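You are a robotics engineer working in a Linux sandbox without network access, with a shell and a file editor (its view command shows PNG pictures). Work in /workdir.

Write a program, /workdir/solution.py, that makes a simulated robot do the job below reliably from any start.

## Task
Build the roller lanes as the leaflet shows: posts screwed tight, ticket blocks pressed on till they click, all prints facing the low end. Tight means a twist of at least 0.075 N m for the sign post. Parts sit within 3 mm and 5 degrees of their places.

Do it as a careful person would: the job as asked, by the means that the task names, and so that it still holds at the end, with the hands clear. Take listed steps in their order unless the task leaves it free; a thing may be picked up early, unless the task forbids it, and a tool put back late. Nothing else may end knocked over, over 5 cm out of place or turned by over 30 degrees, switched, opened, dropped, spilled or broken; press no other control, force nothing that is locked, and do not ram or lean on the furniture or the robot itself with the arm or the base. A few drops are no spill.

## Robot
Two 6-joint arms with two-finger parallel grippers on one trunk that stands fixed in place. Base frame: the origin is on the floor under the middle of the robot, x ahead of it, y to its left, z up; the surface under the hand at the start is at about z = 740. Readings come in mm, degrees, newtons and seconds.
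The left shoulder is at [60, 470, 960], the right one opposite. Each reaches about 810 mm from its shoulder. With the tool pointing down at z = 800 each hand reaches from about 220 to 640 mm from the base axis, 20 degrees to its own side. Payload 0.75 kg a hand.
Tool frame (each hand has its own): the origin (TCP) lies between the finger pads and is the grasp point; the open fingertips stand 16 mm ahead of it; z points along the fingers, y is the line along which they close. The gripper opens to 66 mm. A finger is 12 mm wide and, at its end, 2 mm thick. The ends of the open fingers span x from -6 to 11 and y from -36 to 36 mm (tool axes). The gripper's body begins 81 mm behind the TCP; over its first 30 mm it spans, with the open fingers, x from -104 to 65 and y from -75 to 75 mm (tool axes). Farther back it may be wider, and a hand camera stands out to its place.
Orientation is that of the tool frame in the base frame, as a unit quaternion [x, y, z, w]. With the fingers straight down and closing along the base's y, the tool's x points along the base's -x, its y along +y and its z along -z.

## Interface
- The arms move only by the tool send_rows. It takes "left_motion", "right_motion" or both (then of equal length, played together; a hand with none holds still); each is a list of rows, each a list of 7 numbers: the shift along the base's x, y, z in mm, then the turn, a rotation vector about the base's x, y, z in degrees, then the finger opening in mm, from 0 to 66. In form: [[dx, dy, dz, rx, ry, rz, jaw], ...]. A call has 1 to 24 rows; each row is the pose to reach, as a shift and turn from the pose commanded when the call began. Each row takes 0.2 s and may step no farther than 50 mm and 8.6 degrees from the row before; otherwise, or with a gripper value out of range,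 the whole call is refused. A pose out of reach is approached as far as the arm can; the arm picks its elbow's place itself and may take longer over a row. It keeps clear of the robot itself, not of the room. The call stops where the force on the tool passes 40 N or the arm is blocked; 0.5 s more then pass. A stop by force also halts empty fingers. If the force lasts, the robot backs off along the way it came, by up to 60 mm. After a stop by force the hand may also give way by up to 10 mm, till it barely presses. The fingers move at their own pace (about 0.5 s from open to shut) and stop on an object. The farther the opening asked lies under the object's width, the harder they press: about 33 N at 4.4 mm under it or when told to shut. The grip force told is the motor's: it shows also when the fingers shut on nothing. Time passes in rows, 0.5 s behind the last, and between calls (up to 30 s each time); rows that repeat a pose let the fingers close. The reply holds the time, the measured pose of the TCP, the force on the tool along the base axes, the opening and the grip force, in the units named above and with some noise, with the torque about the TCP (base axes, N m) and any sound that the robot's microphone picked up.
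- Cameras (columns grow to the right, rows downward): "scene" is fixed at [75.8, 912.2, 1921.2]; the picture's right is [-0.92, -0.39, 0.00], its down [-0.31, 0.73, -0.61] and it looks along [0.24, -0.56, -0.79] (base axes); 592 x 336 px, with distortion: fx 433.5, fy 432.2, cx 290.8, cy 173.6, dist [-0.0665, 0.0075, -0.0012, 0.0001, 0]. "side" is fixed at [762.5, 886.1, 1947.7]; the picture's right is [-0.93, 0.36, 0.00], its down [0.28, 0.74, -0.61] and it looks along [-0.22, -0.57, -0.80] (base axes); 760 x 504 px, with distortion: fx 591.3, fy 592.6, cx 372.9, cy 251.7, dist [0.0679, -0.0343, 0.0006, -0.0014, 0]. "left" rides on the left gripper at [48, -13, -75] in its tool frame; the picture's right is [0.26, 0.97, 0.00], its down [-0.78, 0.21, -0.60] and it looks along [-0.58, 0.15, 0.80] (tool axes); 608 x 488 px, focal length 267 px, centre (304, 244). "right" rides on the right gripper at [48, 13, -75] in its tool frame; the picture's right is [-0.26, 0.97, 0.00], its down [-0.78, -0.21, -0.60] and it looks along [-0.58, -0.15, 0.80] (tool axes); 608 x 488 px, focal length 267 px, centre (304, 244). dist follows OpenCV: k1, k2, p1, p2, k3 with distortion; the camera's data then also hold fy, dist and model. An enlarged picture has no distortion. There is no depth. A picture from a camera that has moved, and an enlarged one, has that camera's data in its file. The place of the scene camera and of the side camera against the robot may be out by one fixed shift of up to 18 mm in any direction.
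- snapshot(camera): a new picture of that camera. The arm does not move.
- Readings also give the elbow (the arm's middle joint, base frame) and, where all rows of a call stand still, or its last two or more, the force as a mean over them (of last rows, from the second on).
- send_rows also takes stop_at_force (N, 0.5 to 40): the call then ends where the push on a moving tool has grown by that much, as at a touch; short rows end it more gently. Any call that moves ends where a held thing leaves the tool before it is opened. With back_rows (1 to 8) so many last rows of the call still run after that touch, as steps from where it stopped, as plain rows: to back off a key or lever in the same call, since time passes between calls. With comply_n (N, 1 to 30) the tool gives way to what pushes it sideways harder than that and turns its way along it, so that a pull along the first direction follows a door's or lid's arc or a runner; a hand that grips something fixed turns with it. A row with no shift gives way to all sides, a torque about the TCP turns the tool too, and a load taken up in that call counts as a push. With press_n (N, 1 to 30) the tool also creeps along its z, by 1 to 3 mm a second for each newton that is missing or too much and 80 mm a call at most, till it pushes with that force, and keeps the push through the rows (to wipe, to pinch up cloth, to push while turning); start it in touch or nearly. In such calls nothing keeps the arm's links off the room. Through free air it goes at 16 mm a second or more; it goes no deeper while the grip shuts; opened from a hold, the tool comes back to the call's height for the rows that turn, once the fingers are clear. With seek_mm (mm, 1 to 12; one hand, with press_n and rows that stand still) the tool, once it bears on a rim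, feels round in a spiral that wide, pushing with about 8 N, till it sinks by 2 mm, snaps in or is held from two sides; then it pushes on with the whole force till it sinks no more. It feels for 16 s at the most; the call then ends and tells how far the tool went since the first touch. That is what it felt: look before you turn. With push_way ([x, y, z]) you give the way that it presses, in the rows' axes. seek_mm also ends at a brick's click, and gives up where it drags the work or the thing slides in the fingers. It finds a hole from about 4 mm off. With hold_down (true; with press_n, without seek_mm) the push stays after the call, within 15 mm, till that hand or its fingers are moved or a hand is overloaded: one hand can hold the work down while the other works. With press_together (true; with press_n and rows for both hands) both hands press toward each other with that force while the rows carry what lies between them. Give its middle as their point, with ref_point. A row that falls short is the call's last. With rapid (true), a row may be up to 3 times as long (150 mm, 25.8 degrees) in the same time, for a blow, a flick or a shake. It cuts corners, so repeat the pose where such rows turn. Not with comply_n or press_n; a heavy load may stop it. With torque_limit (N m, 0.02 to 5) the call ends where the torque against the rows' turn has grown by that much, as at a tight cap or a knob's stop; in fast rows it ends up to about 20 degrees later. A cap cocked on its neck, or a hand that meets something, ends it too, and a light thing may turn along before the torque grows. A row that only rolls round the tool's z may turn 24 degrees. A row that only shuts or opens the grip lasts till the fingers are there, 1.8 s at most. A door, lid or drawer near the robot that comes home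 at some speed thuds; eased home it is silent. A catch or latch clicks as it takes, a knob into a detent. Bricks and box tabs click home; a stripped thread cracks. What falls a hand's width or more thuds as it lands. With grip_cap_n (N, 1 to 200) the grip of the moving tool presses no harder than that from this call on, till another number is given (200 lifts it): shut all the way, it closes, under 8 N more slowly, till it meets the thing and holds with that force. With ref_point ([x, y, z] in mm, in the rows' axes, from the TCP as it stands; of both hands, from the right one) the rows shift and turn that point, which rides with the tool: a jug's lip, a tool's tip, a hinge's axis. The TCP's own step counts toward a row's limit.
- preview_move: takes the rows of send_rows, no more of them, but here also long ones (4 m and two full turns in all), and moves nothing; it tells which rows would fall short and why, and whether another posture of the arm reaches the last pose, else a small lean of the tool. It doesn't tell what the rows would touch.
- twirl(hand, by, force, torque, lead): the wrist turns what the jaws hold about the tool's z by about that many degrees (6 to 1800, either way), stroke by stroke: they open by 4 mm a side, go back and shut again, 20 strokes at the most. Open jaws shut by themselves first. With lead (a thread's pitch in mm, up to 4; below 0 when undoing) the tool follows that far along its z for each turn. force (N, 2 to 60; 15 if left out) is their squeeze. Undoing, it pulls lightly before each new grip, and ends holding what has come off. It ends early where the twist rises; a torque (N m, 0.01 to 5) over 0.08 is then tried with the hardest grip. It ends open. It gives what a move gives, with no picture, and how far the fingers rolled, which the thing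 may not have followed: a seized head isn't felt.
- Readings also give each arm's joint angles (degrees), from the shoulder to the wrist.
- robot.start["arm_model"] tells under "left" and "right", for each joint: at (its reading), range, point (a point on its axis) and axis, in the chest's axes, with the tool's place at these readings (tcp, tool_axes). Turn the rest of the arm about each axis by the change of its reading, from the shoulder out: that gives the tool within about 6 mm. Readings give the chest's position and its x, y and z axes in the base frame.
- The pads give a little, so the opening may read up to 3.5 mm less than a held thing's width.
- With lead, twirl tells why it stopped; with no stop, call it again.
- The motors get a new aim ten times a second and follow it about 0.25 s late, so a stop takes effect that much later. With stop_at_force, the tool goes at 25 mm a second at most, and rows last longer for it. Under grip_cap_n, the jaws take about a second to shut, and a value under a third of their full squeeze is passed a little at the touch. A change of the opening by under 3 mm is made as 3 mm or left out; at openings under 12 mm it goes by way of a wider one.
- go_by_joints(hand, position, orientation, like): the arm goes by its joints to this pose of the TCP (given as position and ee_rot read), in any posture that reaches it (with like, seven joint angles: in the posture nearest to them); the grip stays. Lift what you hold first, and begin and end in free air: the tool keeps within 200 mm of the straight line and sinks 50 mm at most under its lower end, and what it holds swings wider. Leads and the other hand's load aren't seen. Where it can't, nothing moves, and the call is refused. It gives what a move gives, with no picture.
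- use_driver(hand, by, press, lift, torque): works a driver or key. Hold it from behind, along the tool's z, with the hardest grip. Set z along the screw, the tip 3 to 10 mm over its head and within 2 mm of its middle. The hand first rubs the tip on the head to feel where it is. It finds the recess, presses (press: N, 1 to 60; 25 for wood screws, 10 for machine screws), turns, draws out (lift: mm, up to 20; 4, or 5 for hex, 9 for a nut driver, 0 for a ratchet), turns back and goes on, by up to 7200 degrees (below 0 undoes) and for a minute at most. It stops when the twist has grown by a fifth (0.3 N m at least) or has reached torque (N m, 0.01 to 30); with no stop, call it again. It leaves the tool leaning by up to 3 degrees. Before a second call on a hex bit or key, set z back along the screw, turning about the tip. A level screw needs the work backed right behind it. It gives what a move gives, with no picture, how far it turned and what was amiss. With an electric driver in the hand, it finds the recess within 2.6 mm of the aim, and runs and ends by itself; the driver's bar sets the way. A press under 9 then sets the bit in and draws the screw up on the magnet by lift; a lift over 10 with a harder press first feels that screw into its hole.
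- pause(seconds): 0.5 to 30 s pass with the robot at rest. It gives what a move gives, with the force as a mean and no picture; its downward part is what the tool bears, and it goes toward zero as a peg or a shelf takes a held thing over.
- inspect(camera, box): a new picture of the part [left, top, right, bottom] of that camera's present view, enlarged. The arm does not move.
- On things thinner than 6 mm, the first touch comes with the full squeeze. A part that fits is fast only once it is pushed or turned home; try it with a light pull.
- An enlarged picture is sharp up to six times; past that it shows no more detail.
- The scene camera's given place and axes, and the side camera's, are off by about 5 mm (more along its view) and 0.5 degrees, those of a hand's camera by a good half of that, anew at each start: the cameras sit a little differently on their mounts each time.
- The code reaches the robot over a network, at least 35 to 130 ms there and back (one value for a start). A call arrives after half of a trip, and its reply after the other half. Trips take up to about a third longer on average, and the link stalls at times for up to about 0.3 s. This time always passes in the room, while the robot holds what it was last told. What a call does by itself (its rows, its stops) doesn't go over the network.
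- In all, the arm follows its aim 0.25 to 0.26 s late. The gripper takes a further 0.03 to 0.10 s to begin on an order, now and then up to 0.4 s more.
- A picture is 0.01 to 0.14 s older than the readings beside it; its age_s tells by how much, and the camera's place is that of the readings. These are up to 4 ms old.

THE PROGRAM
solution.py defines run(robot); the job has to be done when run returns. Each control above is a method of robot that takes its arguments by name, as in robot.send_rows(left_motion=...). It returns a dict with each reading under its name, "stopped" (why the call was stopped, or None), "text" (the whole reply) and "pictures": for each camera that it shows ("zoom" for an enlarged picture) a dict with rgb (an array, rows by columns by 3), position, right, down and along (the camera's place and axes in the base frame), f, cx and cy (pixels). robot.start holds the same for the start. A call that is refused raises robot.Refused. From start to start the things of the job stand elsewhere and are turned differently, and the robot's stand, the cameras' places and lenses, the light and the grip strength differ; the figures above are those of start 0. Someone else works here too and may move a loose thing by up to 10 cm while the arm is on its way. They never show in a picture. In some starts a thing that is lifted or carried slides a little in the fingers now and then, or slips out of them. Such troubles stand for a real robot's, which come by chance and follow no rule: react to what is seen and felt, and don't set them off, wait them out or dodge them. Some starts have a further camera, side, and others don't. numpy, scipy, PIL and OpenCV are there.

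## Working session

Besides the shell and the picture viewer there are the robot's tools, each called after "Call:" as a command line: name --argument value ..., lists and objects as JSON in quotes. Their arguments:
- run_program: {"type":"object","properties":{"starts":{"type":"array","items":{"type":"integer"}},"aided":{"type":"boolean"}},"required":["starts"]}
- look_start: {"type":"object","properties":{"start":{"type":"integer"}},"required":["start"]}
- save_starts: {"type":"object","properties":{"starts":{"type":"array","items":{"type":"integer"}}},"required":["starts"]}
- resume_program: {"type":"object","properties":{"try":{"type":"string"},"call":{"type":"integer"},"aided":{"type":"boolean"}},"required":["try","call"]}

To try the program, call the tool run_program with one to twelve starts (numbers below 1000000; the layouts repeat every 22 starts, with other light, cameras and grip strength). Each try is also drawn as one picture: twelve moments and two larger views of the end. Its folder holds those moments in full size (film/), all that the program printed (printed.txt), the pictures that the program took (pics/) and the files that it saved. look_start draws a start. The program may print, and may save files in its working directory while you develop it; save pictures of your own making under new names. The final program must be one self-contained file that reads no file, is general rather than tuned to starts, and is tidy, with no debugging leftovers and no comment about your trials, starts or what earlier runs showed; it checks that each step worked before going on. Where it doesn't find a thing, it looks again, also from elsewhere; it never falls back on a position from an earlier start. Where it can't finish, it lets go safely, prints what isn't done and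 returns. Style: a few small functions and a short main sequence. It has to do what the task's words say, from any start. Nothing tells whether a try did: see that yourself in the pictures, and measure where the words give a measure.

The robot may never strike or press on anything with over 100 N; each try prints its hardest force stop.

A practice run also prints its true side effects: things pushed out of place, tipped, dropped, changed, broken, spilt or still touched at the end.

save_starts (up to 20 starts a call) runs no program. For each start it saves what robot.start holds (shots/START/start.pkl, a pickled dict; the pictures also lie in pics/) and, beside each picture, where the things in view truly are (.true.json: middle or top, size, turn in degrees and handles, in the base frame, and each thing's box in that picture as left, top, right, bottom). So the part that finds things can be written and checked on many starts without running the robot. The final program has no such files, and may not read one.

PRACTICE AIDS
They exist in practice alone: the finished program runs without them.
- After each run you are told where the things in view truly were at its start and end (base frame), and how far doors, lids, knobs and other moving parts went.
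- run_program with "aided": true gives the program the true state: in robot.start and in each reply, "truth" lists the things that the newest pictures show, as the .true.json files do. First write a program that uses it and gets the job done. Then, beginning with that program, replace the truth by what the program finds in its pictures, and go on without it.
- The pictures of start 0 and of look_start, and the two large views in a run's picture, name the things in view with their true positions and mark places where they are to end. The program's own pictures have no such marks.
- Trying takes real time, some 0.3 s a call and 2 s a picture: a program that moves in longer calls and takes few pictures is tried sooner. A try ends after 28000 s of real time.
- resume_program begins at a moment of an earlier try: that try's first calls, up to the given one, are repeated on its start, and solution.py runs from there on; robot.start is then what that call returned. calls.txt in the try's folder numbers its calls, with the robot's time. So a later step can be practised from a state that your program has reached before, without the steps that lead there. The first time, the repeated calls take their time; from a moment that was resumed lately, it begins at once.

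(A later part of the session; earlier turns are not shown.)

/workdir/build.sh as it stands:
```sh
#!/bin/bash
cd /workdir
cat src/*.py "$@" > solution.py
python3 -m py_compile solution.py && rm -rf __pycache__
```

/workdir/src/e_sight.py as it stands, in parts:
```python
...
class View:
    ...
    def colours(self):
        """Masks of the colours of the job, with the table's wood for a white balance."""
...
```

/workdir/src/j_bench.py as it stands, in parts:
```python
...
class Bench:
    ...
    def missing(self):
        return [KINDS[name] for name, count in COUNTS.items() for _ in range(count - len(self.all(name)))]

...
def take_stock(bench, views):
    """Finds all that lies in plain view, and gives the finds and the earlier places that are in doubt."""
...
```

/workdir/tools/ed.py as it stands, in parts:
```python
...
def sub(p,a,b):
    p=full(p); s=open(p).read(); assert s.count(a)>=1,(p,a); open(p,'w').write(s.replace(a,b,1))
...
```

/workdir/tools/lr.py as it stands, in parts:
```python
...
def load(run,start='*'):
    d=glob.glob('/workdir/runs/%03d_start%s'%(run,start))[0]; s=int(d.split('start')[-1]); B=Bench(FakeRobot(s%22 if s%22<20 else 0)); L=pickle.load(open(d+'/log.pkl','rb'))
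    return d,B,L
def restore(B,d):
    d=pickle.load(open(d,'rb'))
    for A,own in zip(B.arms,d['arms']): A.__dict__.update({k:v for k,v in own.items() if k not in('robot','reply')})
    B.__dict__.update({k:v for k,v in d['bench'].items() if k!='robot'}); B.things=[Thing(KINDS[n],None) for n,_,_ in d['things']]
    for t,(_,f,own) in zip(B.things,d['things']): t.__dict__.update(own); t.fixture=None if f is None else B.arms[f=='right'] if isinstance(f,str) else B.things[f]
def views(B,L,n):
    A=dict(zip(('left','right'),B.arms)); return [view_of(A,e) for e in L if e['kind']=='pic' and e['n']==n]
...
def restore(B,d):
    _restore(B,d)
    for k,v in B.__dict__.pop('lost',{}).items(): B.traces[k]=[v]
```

```bash
cd /workdir; cat src/h_find.py src/e_sight.py
```

```text
# ---------------------------------------------------------------- finding things

SURE, LIKELY, DOUBTFUL = 0.9, 0.66, 0.6
CHANCE = np.random.default_rng(0)


def mosaic(views, colours, z):
    """How much of some colours the views show over each cell of the table, at a height."""
    total, weight, grid = 0.0, 1e-16, np.float32(GRID + z * UP)
    for view in views:
        into = np.float32(inverse(view.camera))
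        seen = cv2.transform(grid, into[:3])
        at = np.float32(view.pixels(seen))
        masks = np.uint8(np.dstack([view.clear, np.any([view.colours[colour] for colour in colours], 0)]))
        clear, coloured = cv2.split(cv2.remap(masks, at, None, cv2.INTER_NEAREST))
        trust = clear * (seen[..., 2] > 15) / np.einsum("ijk,ijk->ij", seen, seen) ** 2
        total, weight = total + trust * coloured, weight + trust
    return np.float32(total / weight)


def patches(mask, least, area):
    """The parts of a mask that are at least so wide and so large."""
    wide = grown(1 - grown(1 - np.uint8(mask), least / 2), least / 2)
    _, labels, stats, _ = cv2.connectedComponentsWithStats(wide)
    return wide * (stats[labels, cv2.CC_STAT_AREA] * CELL ** 2 > area)


def filled(points, size=SIZE):
    return cv2.fillConvexPoly(np.zeros(size[::-1], np.float32), cv2.convexHull(np.int32(points)), 1)


def best_cover(mask, points):
    """The flat pose at which the outline of some points covers a mask best, with least of the mask around it."""
    half, best = int(length(points[:, :2]).max() / CELL) + 8, (-np.inf, None)
    for yaw in np.arange(0, 180, 6):
        inside = filled(np.rint(carry(flat(0, 0, 0, yaw), points)[:, :2] / CELL + half), (2 * half + 1,) * 2)
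        around = grown(inside, 14) - grown(inside, 4)
        score = cv2.filter2D(mask, -1, inside / inside.sum() - 0.8 * around / around.sum(), borderType=0)
        at = np.unravel_index(score.argmax(), score.shape)
        if score[at] > best[0]:
            best = score[at], flat(*GRID[at], yaw)
    return best


def facing(camera, place, mark):
    """How squarely a camera looks at a mark."""
    middle, across, up, _ = mark
    return unit(carry(inverse(place), camera[:3, 3]) - middle) @ unit(np.cross(across, up))


def marks_agree(view, kind, place):
    """From 1 down to -1 for each mark in view: whether prints and holes show where they should, and only there."""
    total, grid = 0.0, lattice((1, 1), (15, 15))
    for mark in kind.marks:
        middle, across, up, sign = mark
        seen = carry(inverse(view.camera) @ place, middle + grid @ [across, up])
        shown = view.shows(seen)
        if facing(view.camera, place, mark) > 0.3 and shown.mean() > 0.75:
            light = view.pick(view.smooth, view.pixels(seen[shown]))[:, :2].sum(1)
            ramp = np.c_[grid[shown], np.ones(len(light))]
            share, faint = (50, 0.38) if kind.name == "header" else (12, 0.11)
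            dim, bright = np.percentile(light / (ramp @ np.linalg.lstsq(ramp, light, rcond=None)[0]), [share, 85])
            total += sign * np.clip(1.8 * ((1 - dim / bright) / faint - 1), -1, 1)
    return total


def best_fit(views, shape, guess, lattices, spread, hiders=(), reaches=(10, 6, 4, 3, 2, 2)):
    """The best fit from a guess and from scans round it, which grow wider while no fit is good."""
    fits = [Fit(views, shape, guess, spread, reaches, hiders)]
    for steps in lattices:
        starts = scan(views[0], shape, guess, steps, hiders)
        fits += [Fit(views, shape, start, spread, reaches, hiders) for start in starts]
        best = max(fits, key=lambda fit: fit.count * fit.share)
        if best.share > 0.68:
            break
    return best


def challenge(views, shape, fit, steps, spread, hiders=()):
    """A fit, or a clearly better one that lies some steps off or is slid along the shape's length."""
    ways = unit(shape.edges[:, 1] - shape.edges[:, 0])
    along = ways[abs(ways @ np.linalg.eigh(np.cov(shape.cloud.T))[1][:, 2]).argmax()]
    for moves, tries in ((steps, 12), (np.outer(np.arange(-45, 45, 0.5), np.r_[along, 0, 0, 0]), 3)):
        starts = scan(views[-1], shape, fit.place, moves, hiders, tries) if fit.share < 0.86 else []
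        rivals = [Fit(views, shape, start, spread, (8, 5, 3, 2, 2), hiders) for start in starts]
        better = [rival for rival in rivals if rival.share > max(fit.share + 0.08, 0.6) and rival.count > fit.count]
        fit = max(better, key=lambda rival: rival.count * rival.share, default=fit)
        if better: say("  challenged %.2f" % fit.share)
    return fit


def consensus(views, kind, shape, base, rest, hiders):
    """How well the nearest views show a thing that rests near a base, and the pose that they give it."""
    def worth(view):
        seen = carry(inverse(view.camera) @ base @ rest, shape.cloud)
        return view.shows(seen).mean() ** 2 / length(seen).mean()

    views, steps = sorted(views, key=worth)[-3:], flat_lattice(10, 9, 4, 3)
    fits = [best_fit([view], shape.at(rest), base, [steps], (4, 4, 3, 1, 2, 3), hiders, (5, 3, 2)) for view in views]
    weights = np.array([fit.count * fit.share for fit in fits]) + 1e-6
    shares = [min(fit.share, fit.count / 14) + 0.1 * marks_agree(view, kind, fit.place @ rest)
              for view, fit in zip(views, fits)]
    step = np.average([step_of(inverse(base) @ fit.place) for fit in fits], 0, weights)
    return np.average(shares, weights=weights), stepped(base, step) @ rest


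def locate(views, kind, shape, count, free, ground, hiders):
    """Scores and places, the best first, of things of a kind on the free cells, till so many of them are sure."""
    outlines, places = [carry(rest, kind.painted.cloud) for rest in kind.rests[:3]], []
    masks = [mosaic(views, kind.colours, TABLE + np.clip(14, top / 2, top)) for top in np.max(outlines, 1)[:, 2]]
    for _ in range(count + 3):
        found = []
        for rest, points, mask in zip(kind.rests, outlines, masks):
            cover, where = best_cover(mask * free, points)
            covered = filled(cells(carry(where, points)))
            for flip in (0, 180) if cover > 0.3 else ():
                base = where @ flat(0, 0, np.average(ground.clip(0, TRAY_TOP), weights=covered), flip)
                share, place = consensus(views, kind, shape, base, rest, hiders)
                found.append((share + 0.2 * cover - kind.unusual * (rest is not kind.rests[0]), place, covered))
        if not found or sum(score > SURE for score, _ in places) == count:
            break
        score, place, covered = max(found, key=lambda f: f[0])
        free = free * (1 - grown(covered, 2))
        places.append((score, place))
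    say("  locate", kind.name, *["%.2f@%d,%d" % (score, *carry(place, kind.middle)[:2]) for score, place in places])
    return [(score, place) for score, place in sorted(places, key=lambda p: -p[0]) if score > LIKELY]


def unexplained(view, colour, things, free):
    """What speaks for a stray part at each pixel over the free cells: its colour off and on known parts, and edges."""
    into, ends = inverse(view.camera), GRID[::50, ::50].reshape(-1, 3) + TABLE * UP
    ends = ends[carry(into, ends)[:, 2] > 50]
    warp = cv2.findHomography(np.float32(cells(ends)), view.pixels(carry(into, ends)))[0]
    seen = view.clear * cv2.warpPerspective(np.float32(free), warp, tuple(view.size))
    parts = sum(view.cover(thing.shape, into @ thing.place) for thing in things if thing.kind.entry)
    known = cv2.dilate(np.uint8(parts), np.ones((5, 5))) > 0
    coloured = cv2.dilate(cv2.erode(np.uint8(view.colours[colour]), np.ones((3, 3))), np.ones((7, 7)))
    signs = [~known * (1.3 * coloured - 0.3), known * coloured, np.where(known, 0.3, 1) * length(view.slopes)]
    return np.float32(seen * signs).transpose(1, 2, 0)


def twins(kind, place, shares):
    """The poses that give a part much the same outline: slid along and rolled round its length, and end for end."""
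    sizes = np.ptp(kind.shape.cloud, axis=0)
    across, _, along = np.eye(3)[np.argsort(sizes)]
    slides = [pose(share * sizes * along) for share in shares]
    return np.array([place @ a @ b @ c for a, b, c in itertools.product(slides, spins(along, 45), spins(across, 180))])


def breed(views, signs, kind, tops, spots, turns, spreads, trusts, play=70):
    """Evolves lines of poses of a part that rests on some tops; gives the best of each line and how well it shows."""
    points = CHANCE.choice(kind.shape.cloud, 70)
    weights = np.where(kind.painted.distance(points)[:, None] < 0.1, 1, Z)
    weights = weights / weights.sum(0) * trusts
    for spread in spreads:
        cloud = (points - kind.pivot) @ turns.swapaxes(-1, -2) + spots[..., None, :]
        gap = (cloud[..., 2] - under(tops, cloud)).min(-1)
        fall = (gap - gap.clip(0, play))[..., None] * UP
        cloud, spots = cloud - fall[..., None, :], spots - fall
        blurred = [cv2.GaussianBlur(sign, (0, 0), spread / 2) for sign in signs]
        shown = sum(view.pick(sign, view.pixels(carry(inverse(view.camera), cloud)))
                    for view, sign in zip(views, blurred))
        scores = (shown * weights).sum((-2, -1)) * np.exp(-((spots[..., 2] - under(tops, spots)) / 130) ** 2)
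        best = np.arange(len(scores))[:, None], np.argsort(-scores)[:, np.arange(250) % min(scores.shape[1], 25)]
        spots, turns = spots[best], turns[best]
        found = sorted(zip(scores.max(1), map(pose, spots[:, 0], turns[:, 0])), key=lambda find: -find[0])
        noise = CHANCE.normal(0, spread, (2, *spots.shape)) * CHANCE.uniform(size=(*spots.shape[:2], 1))
        spots, turns = spots + noise[0], turn(1.5 * noise[1].reshape(-1, 3)).reshape(turns.shape) @ turns
    return found


def hunt(views, kind, things, free):
    """Rough poses for a part where most of its colour is unexplained."""
    signs, tops = [unexplained(view, kind.colours[0], things, free) for view in views], -grown(-heights(things), 4)
    turns, spots = Rotation.random(30000, 0).as_matrix().reshape(15, -1, 3, 3), CHANCE.choice(GRID[free], (15, 2000))
    finds = [breed(views, signs, kind, tops, spots[k::3], turns[k::3], (12, 10, 8), (1, 0.2, 0), 14)[0]
             for k in range(3)]
    score, place = max(finds, key=lambda find: find[0])
    say("  hunt", kind.name, "%.2f" % score, place[:3, 3])
    if score < 0.2:
        return []
    spots, turns, tops = np.tile(place[:3, 3], (15, 600, 1)), turns[:, :600], tops.clip(TABLE, DECK_TOP)
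    place = breed(views, signs, kind, tops, spots, turns, (10, 8, 6, 5, 4, 3), (1, 0.4, 0.5))[0][1]
    lines = twins(kind, place, (-0.2, 0, 0.2))[:, None]
    found = breed(views, signs, kind, tops, lines[..., :3, 3], lines[..., :3, :3], (8, 6, 5, 4, 3, 3, 2, 2), (1, 0.8, 2))
    places = [place @ pose(-kind.pivot) for _, place in found]
    return [place for k, place in enumerate(places) if not any(kind.sits(place, other) for other in places[:k])][:12]


def make_out(views, kind, guesses, hiders):
    """How well the views show a part in the best of some rough poses, and the pose that they give it."""
    def worth(view):
        return len(view.samples(kind.shape, guesses[0], hiders)[0])

    def best(starts):
        fits = [Fit(near, centred, start, (4, 4, 4, 6, 6, 6), (10, 6, 4, 3), hiders) for start in starts]
        return [fit.place for fit in sorted(fits, key=lambda fit: -fit.count * fit.share)]

    near, centred = sorted(views, key=worth)[-5:], kind.from_afar.at(pose(-kind.pivot))
    places = best(guesses @ pose(kind.pivot))
    if len(places) > 1:
        places = best([*places[1:5], *twins(kind, places[0], [0])])
    for count in (6, 1):
        places = best([place @ pose(by=14 * way) for place in places[:count] for way in (0 * X, X, -X, Y, -Y, Z, -Z)])
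    place = places[0]
    base = flat(*place[:3, 3], yaw_of(place))
    share, place = consensus(near, kind, kind.from_afar, base, inverse(base) @ place @ pose(-kind.pivot), hiders)
    inside = carry(place, (kind.painted.cloud + kind.pivot) / 2)
    tint = np.median([view.pick(view.colours[kind.colours[0]], view.pixels(carry(inverse(view.camera), inside))).mean()
                      for view in near])
    buried = sum((shape.distance(carry(inverse(at), inside)) < 0).mean() for shape, at in hiders)
    say("    tint", "%.2f %.2f %.2f" % (share, tint, buried))
    return share - max(0.3 - tint, 0) - 3 * max(buried - 0.03, 0), place


# ---------------------------------------------------------------- pictures

class View:
    """A picture from a hand camera, with the place that the arm's calibration gives it."""

    def __init__(self, arm, picture):
        self.arm, self.read, self.width, self.rgb = arm, arm.read, arm.width, picture["rgb"]
        self.focal, self.centre = picture["f"], np.array([picture["cx"], picture["cy"]]) - 0.5
        self.size = np.array(self.rgb.shape[1::-1])
        axes = Rotation.from_matrix(np.column_stack([picture[k] for k in ("right", "down", "along")]))
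        arm.mounts.append(step_of(inverse(arm.forward(arm.read)) @ pose(picture["position"], axes.as_matrix())))
        self.blind = fingers(self.width)
        self.smooth = cv2.GaussianBlur(self.rgb.astype(np.float32), (0, 0), 0.8)

    @property
    def tool(self):
        return self.arm.forward(self.read + self.arm.offsets)

    @property
    def camera(self):
        return self.tool @ self.arm.lens

    def pixels(self, points):
        """Where points given in the camera's frame show."""
        return points[..., :2] / np.maximum(points[..., 2:], 1.0) * self.focal + self.centre

    def cover(self, shape, where):
        """The pixels that a shape covers, from its pose in the camera's frame."""
        mask = np.zeros(self.size[::-1], np.uint8)
        for solid in shape.solids:
            cv2.fillConvexPoly(mask, cv2.convexHull(self.pixels(carry(where, solid)).astype(np.int32)), 1)
        return mask

    @cached_property
    def clear(self):
        """The pixels that the fingers, and what they hold, leave free."""
        mask = self.cover(self.blind, inverse(self.arm.lens))
        mask[[0, -1]] = mask[:, [0, -1]] = 1
        return cv2.dilate(mask, np.ones((7, 7), np.uint8)) == 0

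    def behind(self, load):
        """The same view, blind where a held part shows."""
        view = copy(self)
        if load:
            view.blind += load.shape.at(load.local)
            vars(view).pop("clear", None)
        return view

    def pick(self, image, pixels):
        column, row = np.moveaxis(np.clip(np.rint(pixels), 0, self.size - 1).astype(int), -1, 0)
        return image[row, column]

    def shows(self, points):
        return (points[..., 2] > 15) & self.pick(self.clear, self.pixels(points))

    def samples(self, shape, where, hiders=(), step=5.0):
        """Points on a shape's edges that should show here, and the edges' directions."""
        local = inverse(self.camera) @ where
        eye = inverse(local)[:3, 3]
        a, b, one, other = shape.edges.transpose(1, 0, 2)
        live = ((a - eye) * one).sum(1) * ((a - eye) * other).sum(1) <= 0
        a, b = a[live], b[live]
        near, far = carry(local, a), carry(local, b)
        spans = length(np.cross(near, far)) / np.maximum(length(near + far) / 2, 60) ** 2 * self.focal
        ends = np.cumsum(spans)
        marks = np.arange(step / 2, ends[-1], step)
        edge = np.searchsorted(ends, marks)
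        points = b[edge] + ((ends[edge] - marks) / spans[edge])[:, None] * (a - b)[edge]
        keep = self.shows(carry(local, points))
        for other_shape, other_place in [(shape, where), *hiders]:
            into = inverse(other_place) @ where
            keep[keep] = ~other_shape.hides(carry(into, eye), carry(into, points[keep]))
        return points[keep], unit(b - a)[edge][keep]

    def across(self, local, points, along):
        """The pixels of edge points and the edges' normals in the picture."""
        at = self.pixels(carry(local, points))
        way = unit(self.pixels(carry(local, points + along)) - at)
        return at, way[:, ::-1] * [-1, 1]

    def nearest_edges(self, at, normal, reach):
        """For each pixel the best edge along its normal, and how plain that edge is."""
        steps = np.arange(-reach - 1.5, reach + 1.6, 0.5)
        spots = at[:, None] + steps[:, None] * normal[:, None]
        sideways = normal[:, None, ::-1] * [1.5, -1.5]
        colours = np.mean([cv2.remap(self.smooth, (spots + k * sideways).astype(np.float32), None, cv2.INTER_LINEAR,
                                     borderMode=cv2.BORDER_REPLICATE) for k in (-1, 0, 1)], axis=0)
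        change = length(colours[:, 2:] - colours[:, :-2])
        before, middle, after = change[:, :-2], change[:, 1:-1], change[:, 2:]
        contrast = middle / (colours[:, 2:-2].mean(2) + 25)
        worth = ((middle >= before) & (middle > after) & (contrast > 0.035)) * np.sqrt(contrast.clip(0, 0.4))
        best = np.arange(len(at)), (worth * np.exp(-(steps[2:-2] / reach) ** 2)).argmax(1)
        bend = np.minimum(before[best] - 2 * middle[best] + after[best], -1e-6)
        shift = steps[2:-2][best[1]] + (0.25 * (before[best] - after[best]) / bend).clip(-0.5, 0.5)
        return at + shift[:, None] * normal, (worth[best] > 0) * np.minimum(contrast[best] / 0.12, 1)

    @property
    def tints(self):
        """Red and blue against green, and the green itself, as logarithms."""
        return np.log(self.smooth + 4) @ np.float32([[1, 0, 0], [-1, -1, 1], [0, 1, 0]])

    @cached_property
    def colours(self):
        """Masks of the colours of the job, with the table's wood for a white balance."""
        wooden = (abs(self.tints - self.arm.wood) < (0.12, 0.15, 0.7)).all(2)
        wood = np.median(self.tints[wooden], 0) if wooden.mean() > 0.08 else self.arm.wood
        red, blue, light = np.moveaxis(self.tints - wood + (0.2, -0.32, 0), 2, 0)
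        plain = (abs(red + 0.02) < 0.12) & (abs(blue) < 0.13) | (self.smooth.min(2) > 240)
        warm = red + 0.1 * (self.smooth[..., 0] > 245)
        masks = dict(wood=(abs(red - 0.2) < 0.12) & (abs(blue + 0.34) < 0.17), white=plain & (light > 0.1),
                     grey=plain & (abs(light + 0.25) < 0.5), dark=plain & (light < -0.5), blue=abs(blue - 0.4) < 0.2,
                     navy=blue > 0.62, yellow=(blue < -0.3) & (blue + 3 * red < -0.22),
                     orange=(blue < -0.33) & (warm > 0.36) & (warm - blue / 2 > 0.6),
                     red=(blue > -0.2) & (red > 0.3), pale=plain & (light > -0.5))
        for printed in ("navy", "yellow", "orange"):
            masks[printed] = cv2.morphologyEx(np.uint8(masks[printed]), cv2.MORPH_CLOSE, np.ones((21, 21))) > 0
        return masks

    @cached_property
    def slopes(self):
        """The strongest colour change at each pixel, as a vector of length up to 1."""
        change = np.stack([cv2.Sobel(self.smooth, -1, 1 - k, k) / 8 for k in (0, 1)], -1)
        change = np.take_along_axis(change, length(change).argmax(2)[..., None, None], 2)[:, :, 0]
        contrast = length(change) / (self.smooth.mean(2) + 25)
        return unit(change) * ((contrast - 0.01) / 0.05).clip(0, 1)[..., None]


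def balance(arm, views):
    """Takes the warmest of the large areas on the table to be wood, for the white balance of an arm's camera."""
    spots = corners(range(300, 800, 8), range(-700, 700, 8), [TABLE])
    seen = [(view, carry(inverse(view.camera), spots)) for view in views if view.arm is arm]
    tints = np.vstack([view.pick(view.tints, view.pixels(points[view.shows(points)])) for view, points in seen])
    tenths = np.array_split(tints[np.argsort(tints[:, 0] - tints[:, 1])], 10)
    arm.wood = np.median(tenths[7], 0)


class Fit:
    """The pose near a guess at which a shape's edges lie best on the edges in some views.

    spread says how far off the guess may be, in mm and degrees along the shape's own axes.
    """

    def __init__(self, views, shape, guess, spread, reaches=(6, 4, 3, 2), hiders=()):
        self.place, self.share, self.count = guess, 0.0, 0
        self.knowledge = prior = np.diag(1 / np.square(spread, dtype=float))
        for reach in reaches:
            self.pairs = [p for p in (self.match(view, shape, hiders, reach) for view in views) if p]
            if not self.pairs:
                return
            for _ in range(4):
                miss, slope, plain = (np.concatenate(x) for x in zip(*(self.misses(*p) for p in self.pairs)))
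                weight = plain / (1 + (miss / (0.3 * reach)) ** 2) ** 2
                self.knowledge = slope.T * weight @ slope + prior
                pull = slope.T * weight @ miss - prior @ step_of(inverse(guess) @ self.place)
                self.place = stepped(self.place, np.linalg.solve(self.knowledge, pull))
            self.weight, self.count = weight, int(np.sum((plain > 0) & (abs(miss) < 1)))
            self.share = self.count / len(miss)

    def match(self, view, shape, hiders, reach):
        points, along = view.samples(shape, self.place, hiders)
        if len(points):
            at, normal = view.across(inverse(view.camera) @ self.place, points, along)
            return (view, points, normal, *view.nearest_edges(at, normal, reach))

    def misses(self, view, points, normal, found, plain):
        local = inverse(view.camera) @ self.place
        seen = carry(local, points)
        slope = np.c_[normal, -(normal * seen[:, :2]).sum(1) / seen[:, 2]] * view.focal / seen[:, 2:] @ local[:3, :3]
        return ((found - view.pixels(seen)) * normal).sum(1), np.c_[slope, np.radians(np.cross(points, slope))], plain


def scan(view, shape, guess, steps, hiders=(), best=2):
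    """Those steps from a guess that put the shape's edges best on the picture's."""
    points, along = view.samples(shape, guess, hiders)
    if len(points) < 8:
        return []
    points, along = (x[::len(points) // 150 + 1] for x in (points, along))
    local = inverse(view.camera) @ guess
    turns = local[:3, :3] @ turn(steps[:, 3:])
    seen = points @ turns.transpose(0, 2, 1) + carry(local, steps[:, :3])[:, None]
    at = view.pixels(seen)
    way = unit(view.pixels(seen + along @ turns.transpose(0, 2, 1)) - at)
    slope = view.pick(view.slopes, at)
    agree = abs(way[..., 0] * slope[..., 1] - way[..., 1] * slope[..., 0]) - abs((way * slope).sum(2))
    score, found = (agree * view.pick(view.clear, at)).mean(1), []
    for _ in range(best):
        k = score.argmax()
        found.append(stepped(guess, steps[k]))
        score[length(at - at[k]).mean(1) < 3] = -1
    return found


def lattice(spread, counts):
    return np.array(list(itertools.product(*(np.linspace(-s, s, n) if n > 1 else [0] for s, n in zip(spread, counts)))))


def flat_lattice(shift, shifts, yaw, yaws):
    return lattice((shift, shift, 0, 0, 0, yaw), (shifts, shifts, 1, 1, 1, yaws))
```

```bash
cd /workdir/tools; cat > t180.py <<'EOF'
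from lr import *
d,B,L=load(55,170); restore(B,d+'/stray001.pkl')
V=views(B,L,1); print(len(V),[A.wood for A in B.arms])
ims=[]
for v in V[2:8]:
    im=v.rgb[:,:,::-1].copy(); m=v.colours['blue']; im2=im.copy(); im2[m]=(0,0,255); im2[v.colours['navy']]=(0,255,0)
    ims.append(np.vstack([im,im2]))
cv2.imwrite('/workdir/tmp/m.jpg',np.hstack([ims[1],ims[3],ims[4]]))
EOF
python3 t180.py; cat ../src/g_world.py
```

```text
44 [array([ 0.1 , -0.38,  5.45], dtype=float32), array([ 0.21, -0.37,  5.02], dtype=float32)]


# ---------------------------------------------------------------- the things on the table

PALM_SPANS = [((-30, 30), (-75, 75), (-111, -78)), ((-28, 28), (-58, 58), (-78, -62)),
              ((-104, -30), (-25, 25), (-135, -81)), ((30, 66), (-32, 32), (-100, -64)),
              ((-42, 42), (-42, 42), (-235, -111))]
PALM = Shape([corners(*spans) for spans in PALM_SPANS])
PALM_POINTS = np.vstack([corners(*(np.linspace(a, b, (b - a) // 26 + 2) for a, b in spans)) for spans in PALM_SPANS])


@lru_cache(maxsize=32)
def hand(opening):
    return fingers(opening) + PALM


def apart(one, here, other, there):
    """About how far two shapes are from each other."""
    into = inverse(here) @ there
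    return min(one.distance(carry(into, other.cloud)).min(), other.distance(carry(inverse(into), one.cloud)).min())


def spins(axis, step):
    return np.array([pose(by=axis * degrees) for degrees in range(0, 360, step)])


def pinch(points, axis, width, depth, cost=0.0, rolls=(np.eye(4),), step=10):
    """Grips that close along an axis, from all sides: the tool's pose, the point held, the width and a cost."""
    first = np.cross(axis, Z if axis[2] == 0 else X)
    frame = pose(by=np.column_stack([first, axis, np.cross(first, axis)]))
    flips = spins(Z, 180) if len(rolls) == 1 else [np.eye(4)]
    return [(roll @ pose(point) @ frame @ flip @ tilt @ pose((-2.5, 0, -depth)), point, width, cost)
            for point in points for roll in rolls for flip in flips for tilt in spins(Y, step)]


class Kind:
    """A sort of thing: its shape, its colours, how it can lie, its way into its seat, its grips and symmetries.

    The way is the height at which it enters, the height under which it is home, and the push that it may need.
    A mark is a patch on a face (its middle and two half sides) that bears a print or a hole (1) or is plain (-1).
    """

    def __init__(self, name, shape, colours, rests=(0 * X,), way=(0, 0, 0), grips=(), same=(np.eye(4),), marks=()):
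        self.name, self.shape, self.colours, (self.entry, self.home, self.push) = name, shape, colours.split(), way
        self.same, self.marks, self.unusual = np.array(same), marks, 0.25 * (name == "header")
        self.painted = Shape(shape.solids[1:]) if name == "stop" else shape
        self.from_afar = POST_GLEAM if name == "post" else shape
        self.middle, self.pivot = ((cloud.min(0) + cloud.max(0)) / 2 for cloud in (shape.cloud, self.painted.cloud))
        self.rests = [pose(by=by) @ pose(-self.pivot) for by in rests]
        self.rests = [shifted(rest, -carry(rest, shape.cloud)[:, 2].min() * UP) for rest in self.rests]
        self.grips, self.points, self.widths, self.costs = (np.array([grip[k] for grip in grips]) for k in range(4))

    @cached_property
    def likeness(self):
        """For each grip a number that it shares with those that the part's symmetry makes the same."""
        alike = (self.same[:, None] @ self.grips).reshape(len(self.same), -1, 16)
        return (alike @ np.sqrt(np.arange(2, 18))).min(0).round(3)

    def sits(self, place, seat):
        """Whether a part in this pose is true in a seat, if not yet quite down."""
        points = carry(inverse(seat) @ place, self.shape.cloud)
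        rise = np.clip((points - self.shape.cloud)[:, 2].mean(), 0, self.home)
        return self.shape.distance(points - rise * Z).max() < 4

    def opening(self, k, play=12):
        return min(self.widths[k] + play, 66)

    @lru_cache(maxsize=None)
    def fits(self, k):
        """Whether the open hand in this grip stays clear of the part itself."""
        return apart(hand(self.opening(k)), self.grips[k], self.shape, np.eye(4)) > 1.5


ROLLS, SPINS = spins(X, 15), spins(Z, 15)
BLOCK_GRIPS = (pinch([(0, 0, 21)], Y, 18, 6) + pinch([(x, 0, 24) for x in (-18, -9, 0, 9, 18)], Y, 18, 8, 0.4)
               + pinch([(x, 0, 28) for x in (-12, 0, 12)], Y, 18, 10, 1, step=5)
               + pinch([(x, 0, 16) for x in (-18, 0, 18)], Z, 32, 11, 0.2)
               + pinch([(x, y, 16) for x in (-18, 0, 18) for y in (-4, 4)], Z, 32, 11, 0.7)
               + pinch([(x, y, 16) for x in (-24, 24) for y in (-3, 3)], Z, 32, 11, 1.2)
               + pinch([(0, y, 16) for y in (-3, 3)], X, 60, 11, 2))
RAIL_HEIGHTS = (-86, 55.5), (-36, 35), (12, 40), (60, 45), (96, 46.5)
BLOCK_RESTS = [0 * X, 90 * X, 90 * Y, 180 * X, -90 * X, -90 * Y]
BLOCK_MARKS = [((0, -9, 16), 24 * X, 12 * Z, 1), ((0, 9, 16), 12 * Z, 24 * X, -1),
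               ((0, 0, 0), 5 * Y, 9 * X, 1), ((0, 0, 32), 9 * X, 5 * Y, -1)]
KINDS = {kind.name: kind for kind in (
    Kind("deck", DECK, "dark grey"),
    Kind("mat", TRAY, "blue white"),
    Kind("holder", HOLDER, "blue grey dark red"),
    Kind("post", POST, "pale grey dark", [90 * X], (11.5, 7.5, 7), same=SPINS,
         grips=pinch([(0, 0, 70)], Y, 15, 6, 0, SPINS) + pinch([(0, 0, 92), (0, 0, 44)], Y, 15, 6, 0.3, SPINS)
         + pinch([(0, 0, 25)], Y, 15, 6, 1, SPINS) + pinch([(0, 0, z) for z in (15, 50, 85)], Y, 15, 12, 1.5, SPINS, 15)),
    Kind("rail", RAIL, "pale grey dark", [90 * Y, -90 * Y], (11, 2.5, 8),
         grips=pinch([(0, 12, 27), (0, -36, 22)], X, 16, 5) + pinch([(0, 60, 32), (0, -78, 42)], X, 16, 5, 0.8)
         + sum((pinch([(0, y, top / 2)], Z, top, 10, 1 + abs(y) / 80) for y, top in RAIL_HEIGHTS), [])),
    Kind("roller", ROLLER, "white", way=(24.5, 9, 0), same=np.concatenate([ROLLS, ROLLS @ flat(0, 0, 0, 180)]),
         grips=pinch([(0, 0, 0)], Y, 22, 9.5, 0, ROLLS) + pinch([(0, 0, 0)], Y, 22, 13, 0.5, ROLLS)
         + pinch([(-22, 0, 0), (22, 0, 0)], Y, 22, 13, 0.8, ROLLS)
         + pinch([(-34, 0, 0), (34, 0, 0)], Y, 22, 13, 2, ROLLS)),
    Kind("stop", STOP, "red", [90 * X], (50.5, 6, 0), same=spins(Z, 180),
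         grips=pinch([(0, 0, 42)], Y, 9, 7) + pinch([(-24, 0, 42), (24, 0, 42)], Y, 9, 7, 0.8)
         + pinch([(-30, 0, 30), (0, 0, 30), (30, 0, 30)], Z, 60, 14, 1)),
    Kind("yellow block", BLOCK, "yellow", BLOCK_RESTS, (12, 1.8, 6), BLOCK_GRIPS, marks=BLOCK_MARKS),
    Kind("orange block", BLOCK, "orange", BLOCK_RESTS, (12, 1.8, 6), BLOCK_GRIPS, marks=BLOCK_MARKS),
    Kind("header", HEADER, "navy", [0 * X, 90 * X, -122 * X], (19, 8, 0),
         marks=[((0, -14, 25), 75 * X, 12 * Z, 1), ((0, -10, 28), 9 * Z, 75 * X, -1)],
         grips=pinch([(0, -12, 34)], Y, 4, 4) + pinch([(-35, -12, 34), (35, -12, 34)], Y, 4, 4, 0.5)
         + pinch([(-70, -12, 34), (70, -12, 34)], Y, 4, 4, 1.2)
         + pinch([(x, -11, 25) for x in (-40, 0, 40)], Z, 50, 5, 1)
         + pinch([(x, -8, 25) for x in (-40, 0, 40)], Z, 50, 10, 2.5)
         + pinch([(x, -12, 43) for x in (-50, 0, 50)], Y, 4, 6, 1.5)
         + pinch([(x, 2, 7) for x in (-75, -30, 0, 30, 75)], Z, 14, 9, 2.5)))}


class Thing:
    """A part or a fixture; one that sits in a fixture or a hand has its pose given in that one's frame."""

    def __init__(self, kind, local, fixture=None, stray=False):
        self.kind, self.shape, self.local, self.fixture = kind, kind.shape, local, fixture
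        self.examined, self.stray, self.fast, self.grip = not kind.marks, stray, False, None

    @property
    def place(self):
        return self.fixture.place @ self.local if self.fixture else self.local

    @property
    def middle(self):
        return carry(self.place, self.kind.middle)


CORNER, CELL, SIZE = np.array([100.0, -850.0]), 2.0, np.array([425, 850])
GRID = np.dstack([*np.meshgrid(*(CORNER[k] + CELL * np.arange(SIZE[k]) for k in (0, 1))), np.zeros(SIZE[::-1])])


def cells(points):
    return np.rint((points[..., :2] - CORNER) / CELL).clip(0, SIZE - 1).astype(np.int32)


def under(image, points):
    return image[tuple(cells(points).T[::-1])].T


def grown(image, by):
    return cv2.dilate(image, cv2.getStructuringElement(cv2.MORPH_ELLIPSE, (2 * round(by / CELL) + 1,) * 2))


def heights(things, ground=TABLE):
    result = np.full(SIZE[::-1], ground, np.float32)
    solids = [carry(thing.place, solid) for thing in things for solid in thing.shape.solids]
    for solid in sorted(solids, key=lambda s: s[:, 2].max()):
        cv2.fillConvexPoly(result, cv2.convexHull(cells(solid)), solid[:, 2].max())
    return result


class Relief:
    """The heights of things over the table and the shapes in the air, for a quick test of where a hand may be."""
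    give = 8

    def __init__(self, things, ground, aloft=()):
        tops = heights(things, ground)
        self.tops, self.aloft = {margin: grown(tops, margin) for margin in (0, 2, 4, 10)}, aloft

    def room(self, points, margin=10):
        """How far some points keep above all that is there, or within a margin beside them."""
        above = points[:, 2] - under(self.tops[margin], points)
        beside = [shape.distance(carry(inverse(at), points)).min() for shape, at in self.aloft]
        return min([above.min(initial=np.inf), *beside])

    def admits(self, tool, opening, least=0.5, margin=2):
        return (self.room(carry(tool, fingers(opening).cloud), margin) > least
                and self.room(carry(tool, PALM_POINTS), 10 if margin else 4) > 5)


class Nook(Relief):
    """The true shapes round a part, for a slow test that finds room for the hand where a small gap has to do."""
    give = 4

    def __init__(self, things, ground, part, gap):
        near = [thing for thing in things if apart(thing.shape, thing.place, part.shape, part.place) < 200]
        super().__init__([], ground, [(thing.shape, thing.place) for thing in near])
        ridges = np.vstack([carry(thing.place, thing.shape.cloud) for thing in things])
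        self.ridges = ridges[(ridges[:, 2] > part.middle[2] - 5) & (length(ridges - part.middle) < 260)]
        self.rough, self.gap = Relief(things, ground), gap

    def admits(self, tool, opening, least=0.5, margin=0):
        tips = carry(tool, fingers(opening).cloud)
        return (self.rough.room(tips, 0) > -25 and self.rough.room(carry(tool, PALM_POINTS), 0) > 0
                and PALM.distance(ridges := carry(inverse(tool), self.ridges)).min(initial=99) > self.gap + 2.5
                and fingers(opening).distance(ridges).min(initial=99) > self.gap and self.room(tips, 0) > least)
```

View /workdir/tmp/m.jpg

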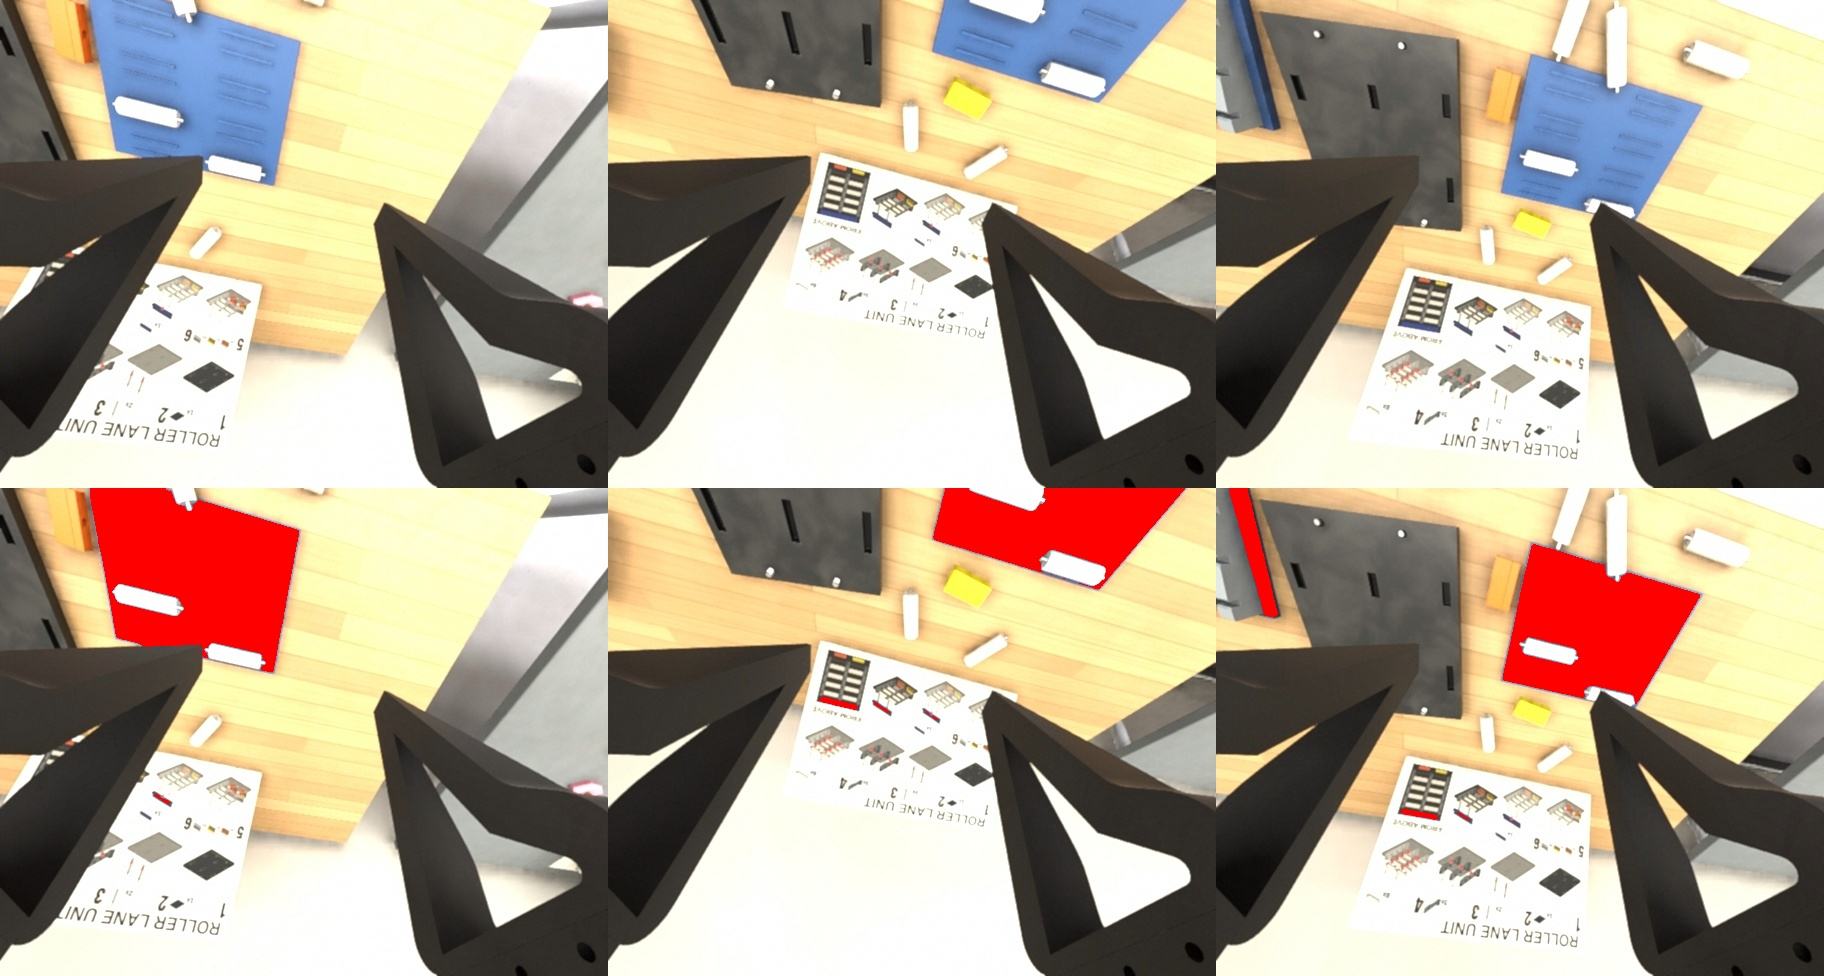

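```bash
cd /workdir/tools; cat ed.py | head -30; cat off.py | head -60; python3 - <<'EOF'
from ed import *
sub('e_sight','''        plain = (abs(red + 0.02) < 0.12) & (abs(blue) < 0.13) | (self.smooth.min(2) > 240)
''','''        glare = self.smooth.min(2) > 235
        plain = (abs(red + 0.02) < 0.12) & (abs(blue) < 0.13) | glare
''')
sub('e_sight','white=plain & (light > 0.1),','white=plain & (light > 0.1) | glare,')
EOF
cd ..; ./build.sh dev/common.py; cd tools; cat > t180.py <<'EOF'
from lr import *
d,B,L=load(55,170); restore(B,d+'/stray001.pkl')
V=views(B,L,1); print(len(V),[A.wood for A in B.arms])
ims=[]
for v in V[2:8]:
    im=v.rgb[:,:,::-1].copy(); m=v.colours['white']; im2=im.copy(); im2[v.colours['wood']]=(0,90,120); im2[v.colours['grey']]=(255,255,0); im2[v.colours['dark']]=(255,0,255); im2[m]=(0,0,255); im2[v.colours['yellow']]=(0,255,0); im2[v.colours['orange']]=(255,0,0)
    ims.append(im2)
cv2.imwrite('/workdir/tmp/m.jpg',np.vstack([np.hstack(ims[:3]),np.hstack(ims[3:])]))
B.things=[]
print(len(take_stock(B,V[2:14])), B.missing())
EOF
python3 t180.py
```

```text
def full(p): return '/workdir/'+(p if '/' in p else 'src/%s.py'%p)
def sub(p,a,b):
    p=full(p); s=open(p).read(); assert s.count(a)>=1,(p,a); open(p,'w').write(s.replace(a,b,1))
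def cut(p,a,b,new=''):
    p=full(p); s=open(p).read(); i=s.index(a); j=s.index(b,i) if b else len(s); open(p,'w').write(s[:i]+new+s[j:])
"""offline helpers: load src, fake arms"""
import sys,pickle,glob,json,time
sys.path.insert(0,'/workdir/tools')
for f in sorted(glob.glob('/workdir/src/*.py')): exec(compile(open(f).read(),f,'exec'),globals())
from util import loadpic, grid
from mont import mont
say=show=state=checkpoint=peek=lambda *a:None
np.set_printoptions(precision=2, suppress=True, linewidth=200)
class FakeRobot:
    def __init__(s,start): s.start=pickle.load(open(f'/workdir/shots/{start}/start.pkl','rb'))
def arms_for(start):
    r=FakeRobot(start); return {s:Arm(r,s) for s in ('left','right')}
def view_of(A,e):
    if e['pic']['rgb'].ndim<3: e['pic']['rgb']=cv2.imdecode(e['pic']['rgb'],1)
    a=A[e['side']]; a.read=e['read']; a.width=e['width']; return View(a,e['pic'])
def draw(view,things,scale=2,im=None,col=(0,0,255),hiders=(),gamma=1.0):
    if im is None: im=cv2.resize((255*(view.rgb[:,:,::-1]/255.)**gamma).astype(np.uint8),None,fx=scale,fy=scale,interpolation=cv2.INTER_CUBIC)
    for shape,where in things:
        P,D=view.samples(shape,where,hiders,4/scale*1.5)
        for u in view.pixels(carry(inverse(view.camera)@where,P)): cv2.circle(im,(int((u[0]+.5)*scale*16-8),int((u[1]+.5)*scale*16-8)),10,col,-1,cv2.LINE_AA,4)
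    return im
def ray(view,uv):
    c=view.camera; return c[:3,3],unit(c[:3,:3]@np.r_[(np.array(uv,float)-view.centre)/view.focal,1])
def meet(rays):
    M=[np.eye(3)-np.outer(d,d) for o,d in rays]; p=np.linalg.solve(sum(M),sum(m@o for m,(o,d) in zip(M,rays)))
    return p,[round(float(length(m@(p-o))),2) for m,(o,d) in zip(M,rays)]
def on_plane(r,where,axis,value):
    i=inverse(where); o=carry(i,r[0]); d=i[:3,:3]@r[1]; return o+d*(value-o[axis])/d[axis]
def load_run(run):
    run=glob.glob(f'/workdir/runs/{run:03d}_*')[0] if isinstance(run,int) else run
    start=int(run.split('start')[-1]); A=arms_for(start); c=pickle.load(open(f'/workdir/tmp/cal_{start}.pkl','rb'))
    for s,a in A.items(): a.offsets,a.mount_error,a.mounts=c[s]
    L=pickle.load(open(run+'/log.pkl','rb')); V={}
    for e in L:
        if e['kind']=='pic': v=view_of(A,e); v.entry=e; V.setdefault(e['tag'],[]).append(v)
    return A,V,c['deck'],L
def rectify(view,where,axis,value,us,vs,k=6,gamma=.7,step=10):
    ax=[i for i in range(3) if i!=axis]; U,W=np.meshgrid(np.arange(us[0],us[1],1/k),np.arange(vs[1],vs[0],-1/k)); P=np.full(U.shape+(3,),float(value)); P[...,ax[0]]=U; P[...,ax[1]]=W
    im=cv2.remap((255*(view.rgb[:,:,::-1]/255.)**gamma).astype(np.uint8),view.pixels(carry(inverse(view.camera)@where,P)).astype(np.float32),None,cv2.INTER_CUBIC)
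    for u in range(-400,400,step):
        for w in range(-400,400,step):
            p=(int((u-us[0])*k),int((vs[1]-w)*k)); cv2.drawMarker(im,p,(0,0,255),0,4,1)
        cv2.putText(im,str(u),(int((u-us[0])*k)-8,10),0,.35,(0,255,255),1); cv2.putText(im,str(u),(0,int((vs[1]-u)*k)+4),0,.35,(0,255,255),1)
    return im
def param_fit(views,build,p0,where,reaches=(8,6,4,3,2,2),sig=2.0,free=(3,3,3,.3,.3,2),wob=(.4,.4,.4,.1,.1,.1),hiders=()):
    names=list(p0); p=np.array([p0[n] for n in names],float); pf=p.copy(); n=len(p); x=np.zeros(6*(len(views)+1))
    mk=lambda p:build(**dict(zip(names,p)))
    for reach in reaches:
        S=mk(p); dE=[(mk(p+np.eye(n)[k]*.01).edges-S.edges)/.01 for k in range(n)]; rows=[]; res=[]; ws=[]
        for i,v in enumerate(views):
            f=Fit.__new__(Fit); f.place=stepped(stepped(where,x[:6]),x[6*i+6:6*i+12]); m=f.match(v,S,hiders,reach)
            if m is None: continue
            miss,slope,plain=f.misses(*m); P=m[1]; a,b=S.edges[:,0],S.edges[:,1]; d=b-a
            t=(((P[:,None]-a)*d).sum(2)/np.maximum((d*d).sum(1),1e-9)).clip(0,1); k=length(P[:,None]-a-t[...,None]*d).argmin(1); t=t[np.arange(len(P)),k][:,None]
            J=np.zeros((len(P),n+len(x)))
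            for j in range(n): J[:,j]=((dE[j][k,0]*(1-t)+dE[j][k,1]*t)*slope[:,:3]).sum(1)
            J[:,n:n+6]=slope; J[:,n+6*i+6:n+6*i+12]=slope; rows.append(J); res.append(miss); ws.append(plain)
        J=np.vstack(rows); r=np.concatenate(res); w0=np.concatenate(ws); W=1/np.r_[np.full(n,sig),free,np.tile(wob,len(views))]**2; d=np.zeros(J.shape[1]); cur=np.r_[p-pf,x]
        for it in range(6):
            w=w0/(1+((r-J@d)/(.3*reach))**2)**2; H=J.T*w@J+np.diag(W); d=np.linalg.solve(H,J.T*w@r-W*cur)
44 [array([ 0.1 , -0.38,  5.45], dtype=float32), array([ 0.21, -0.37,  5.02], dtype=float32)]
0 []
```

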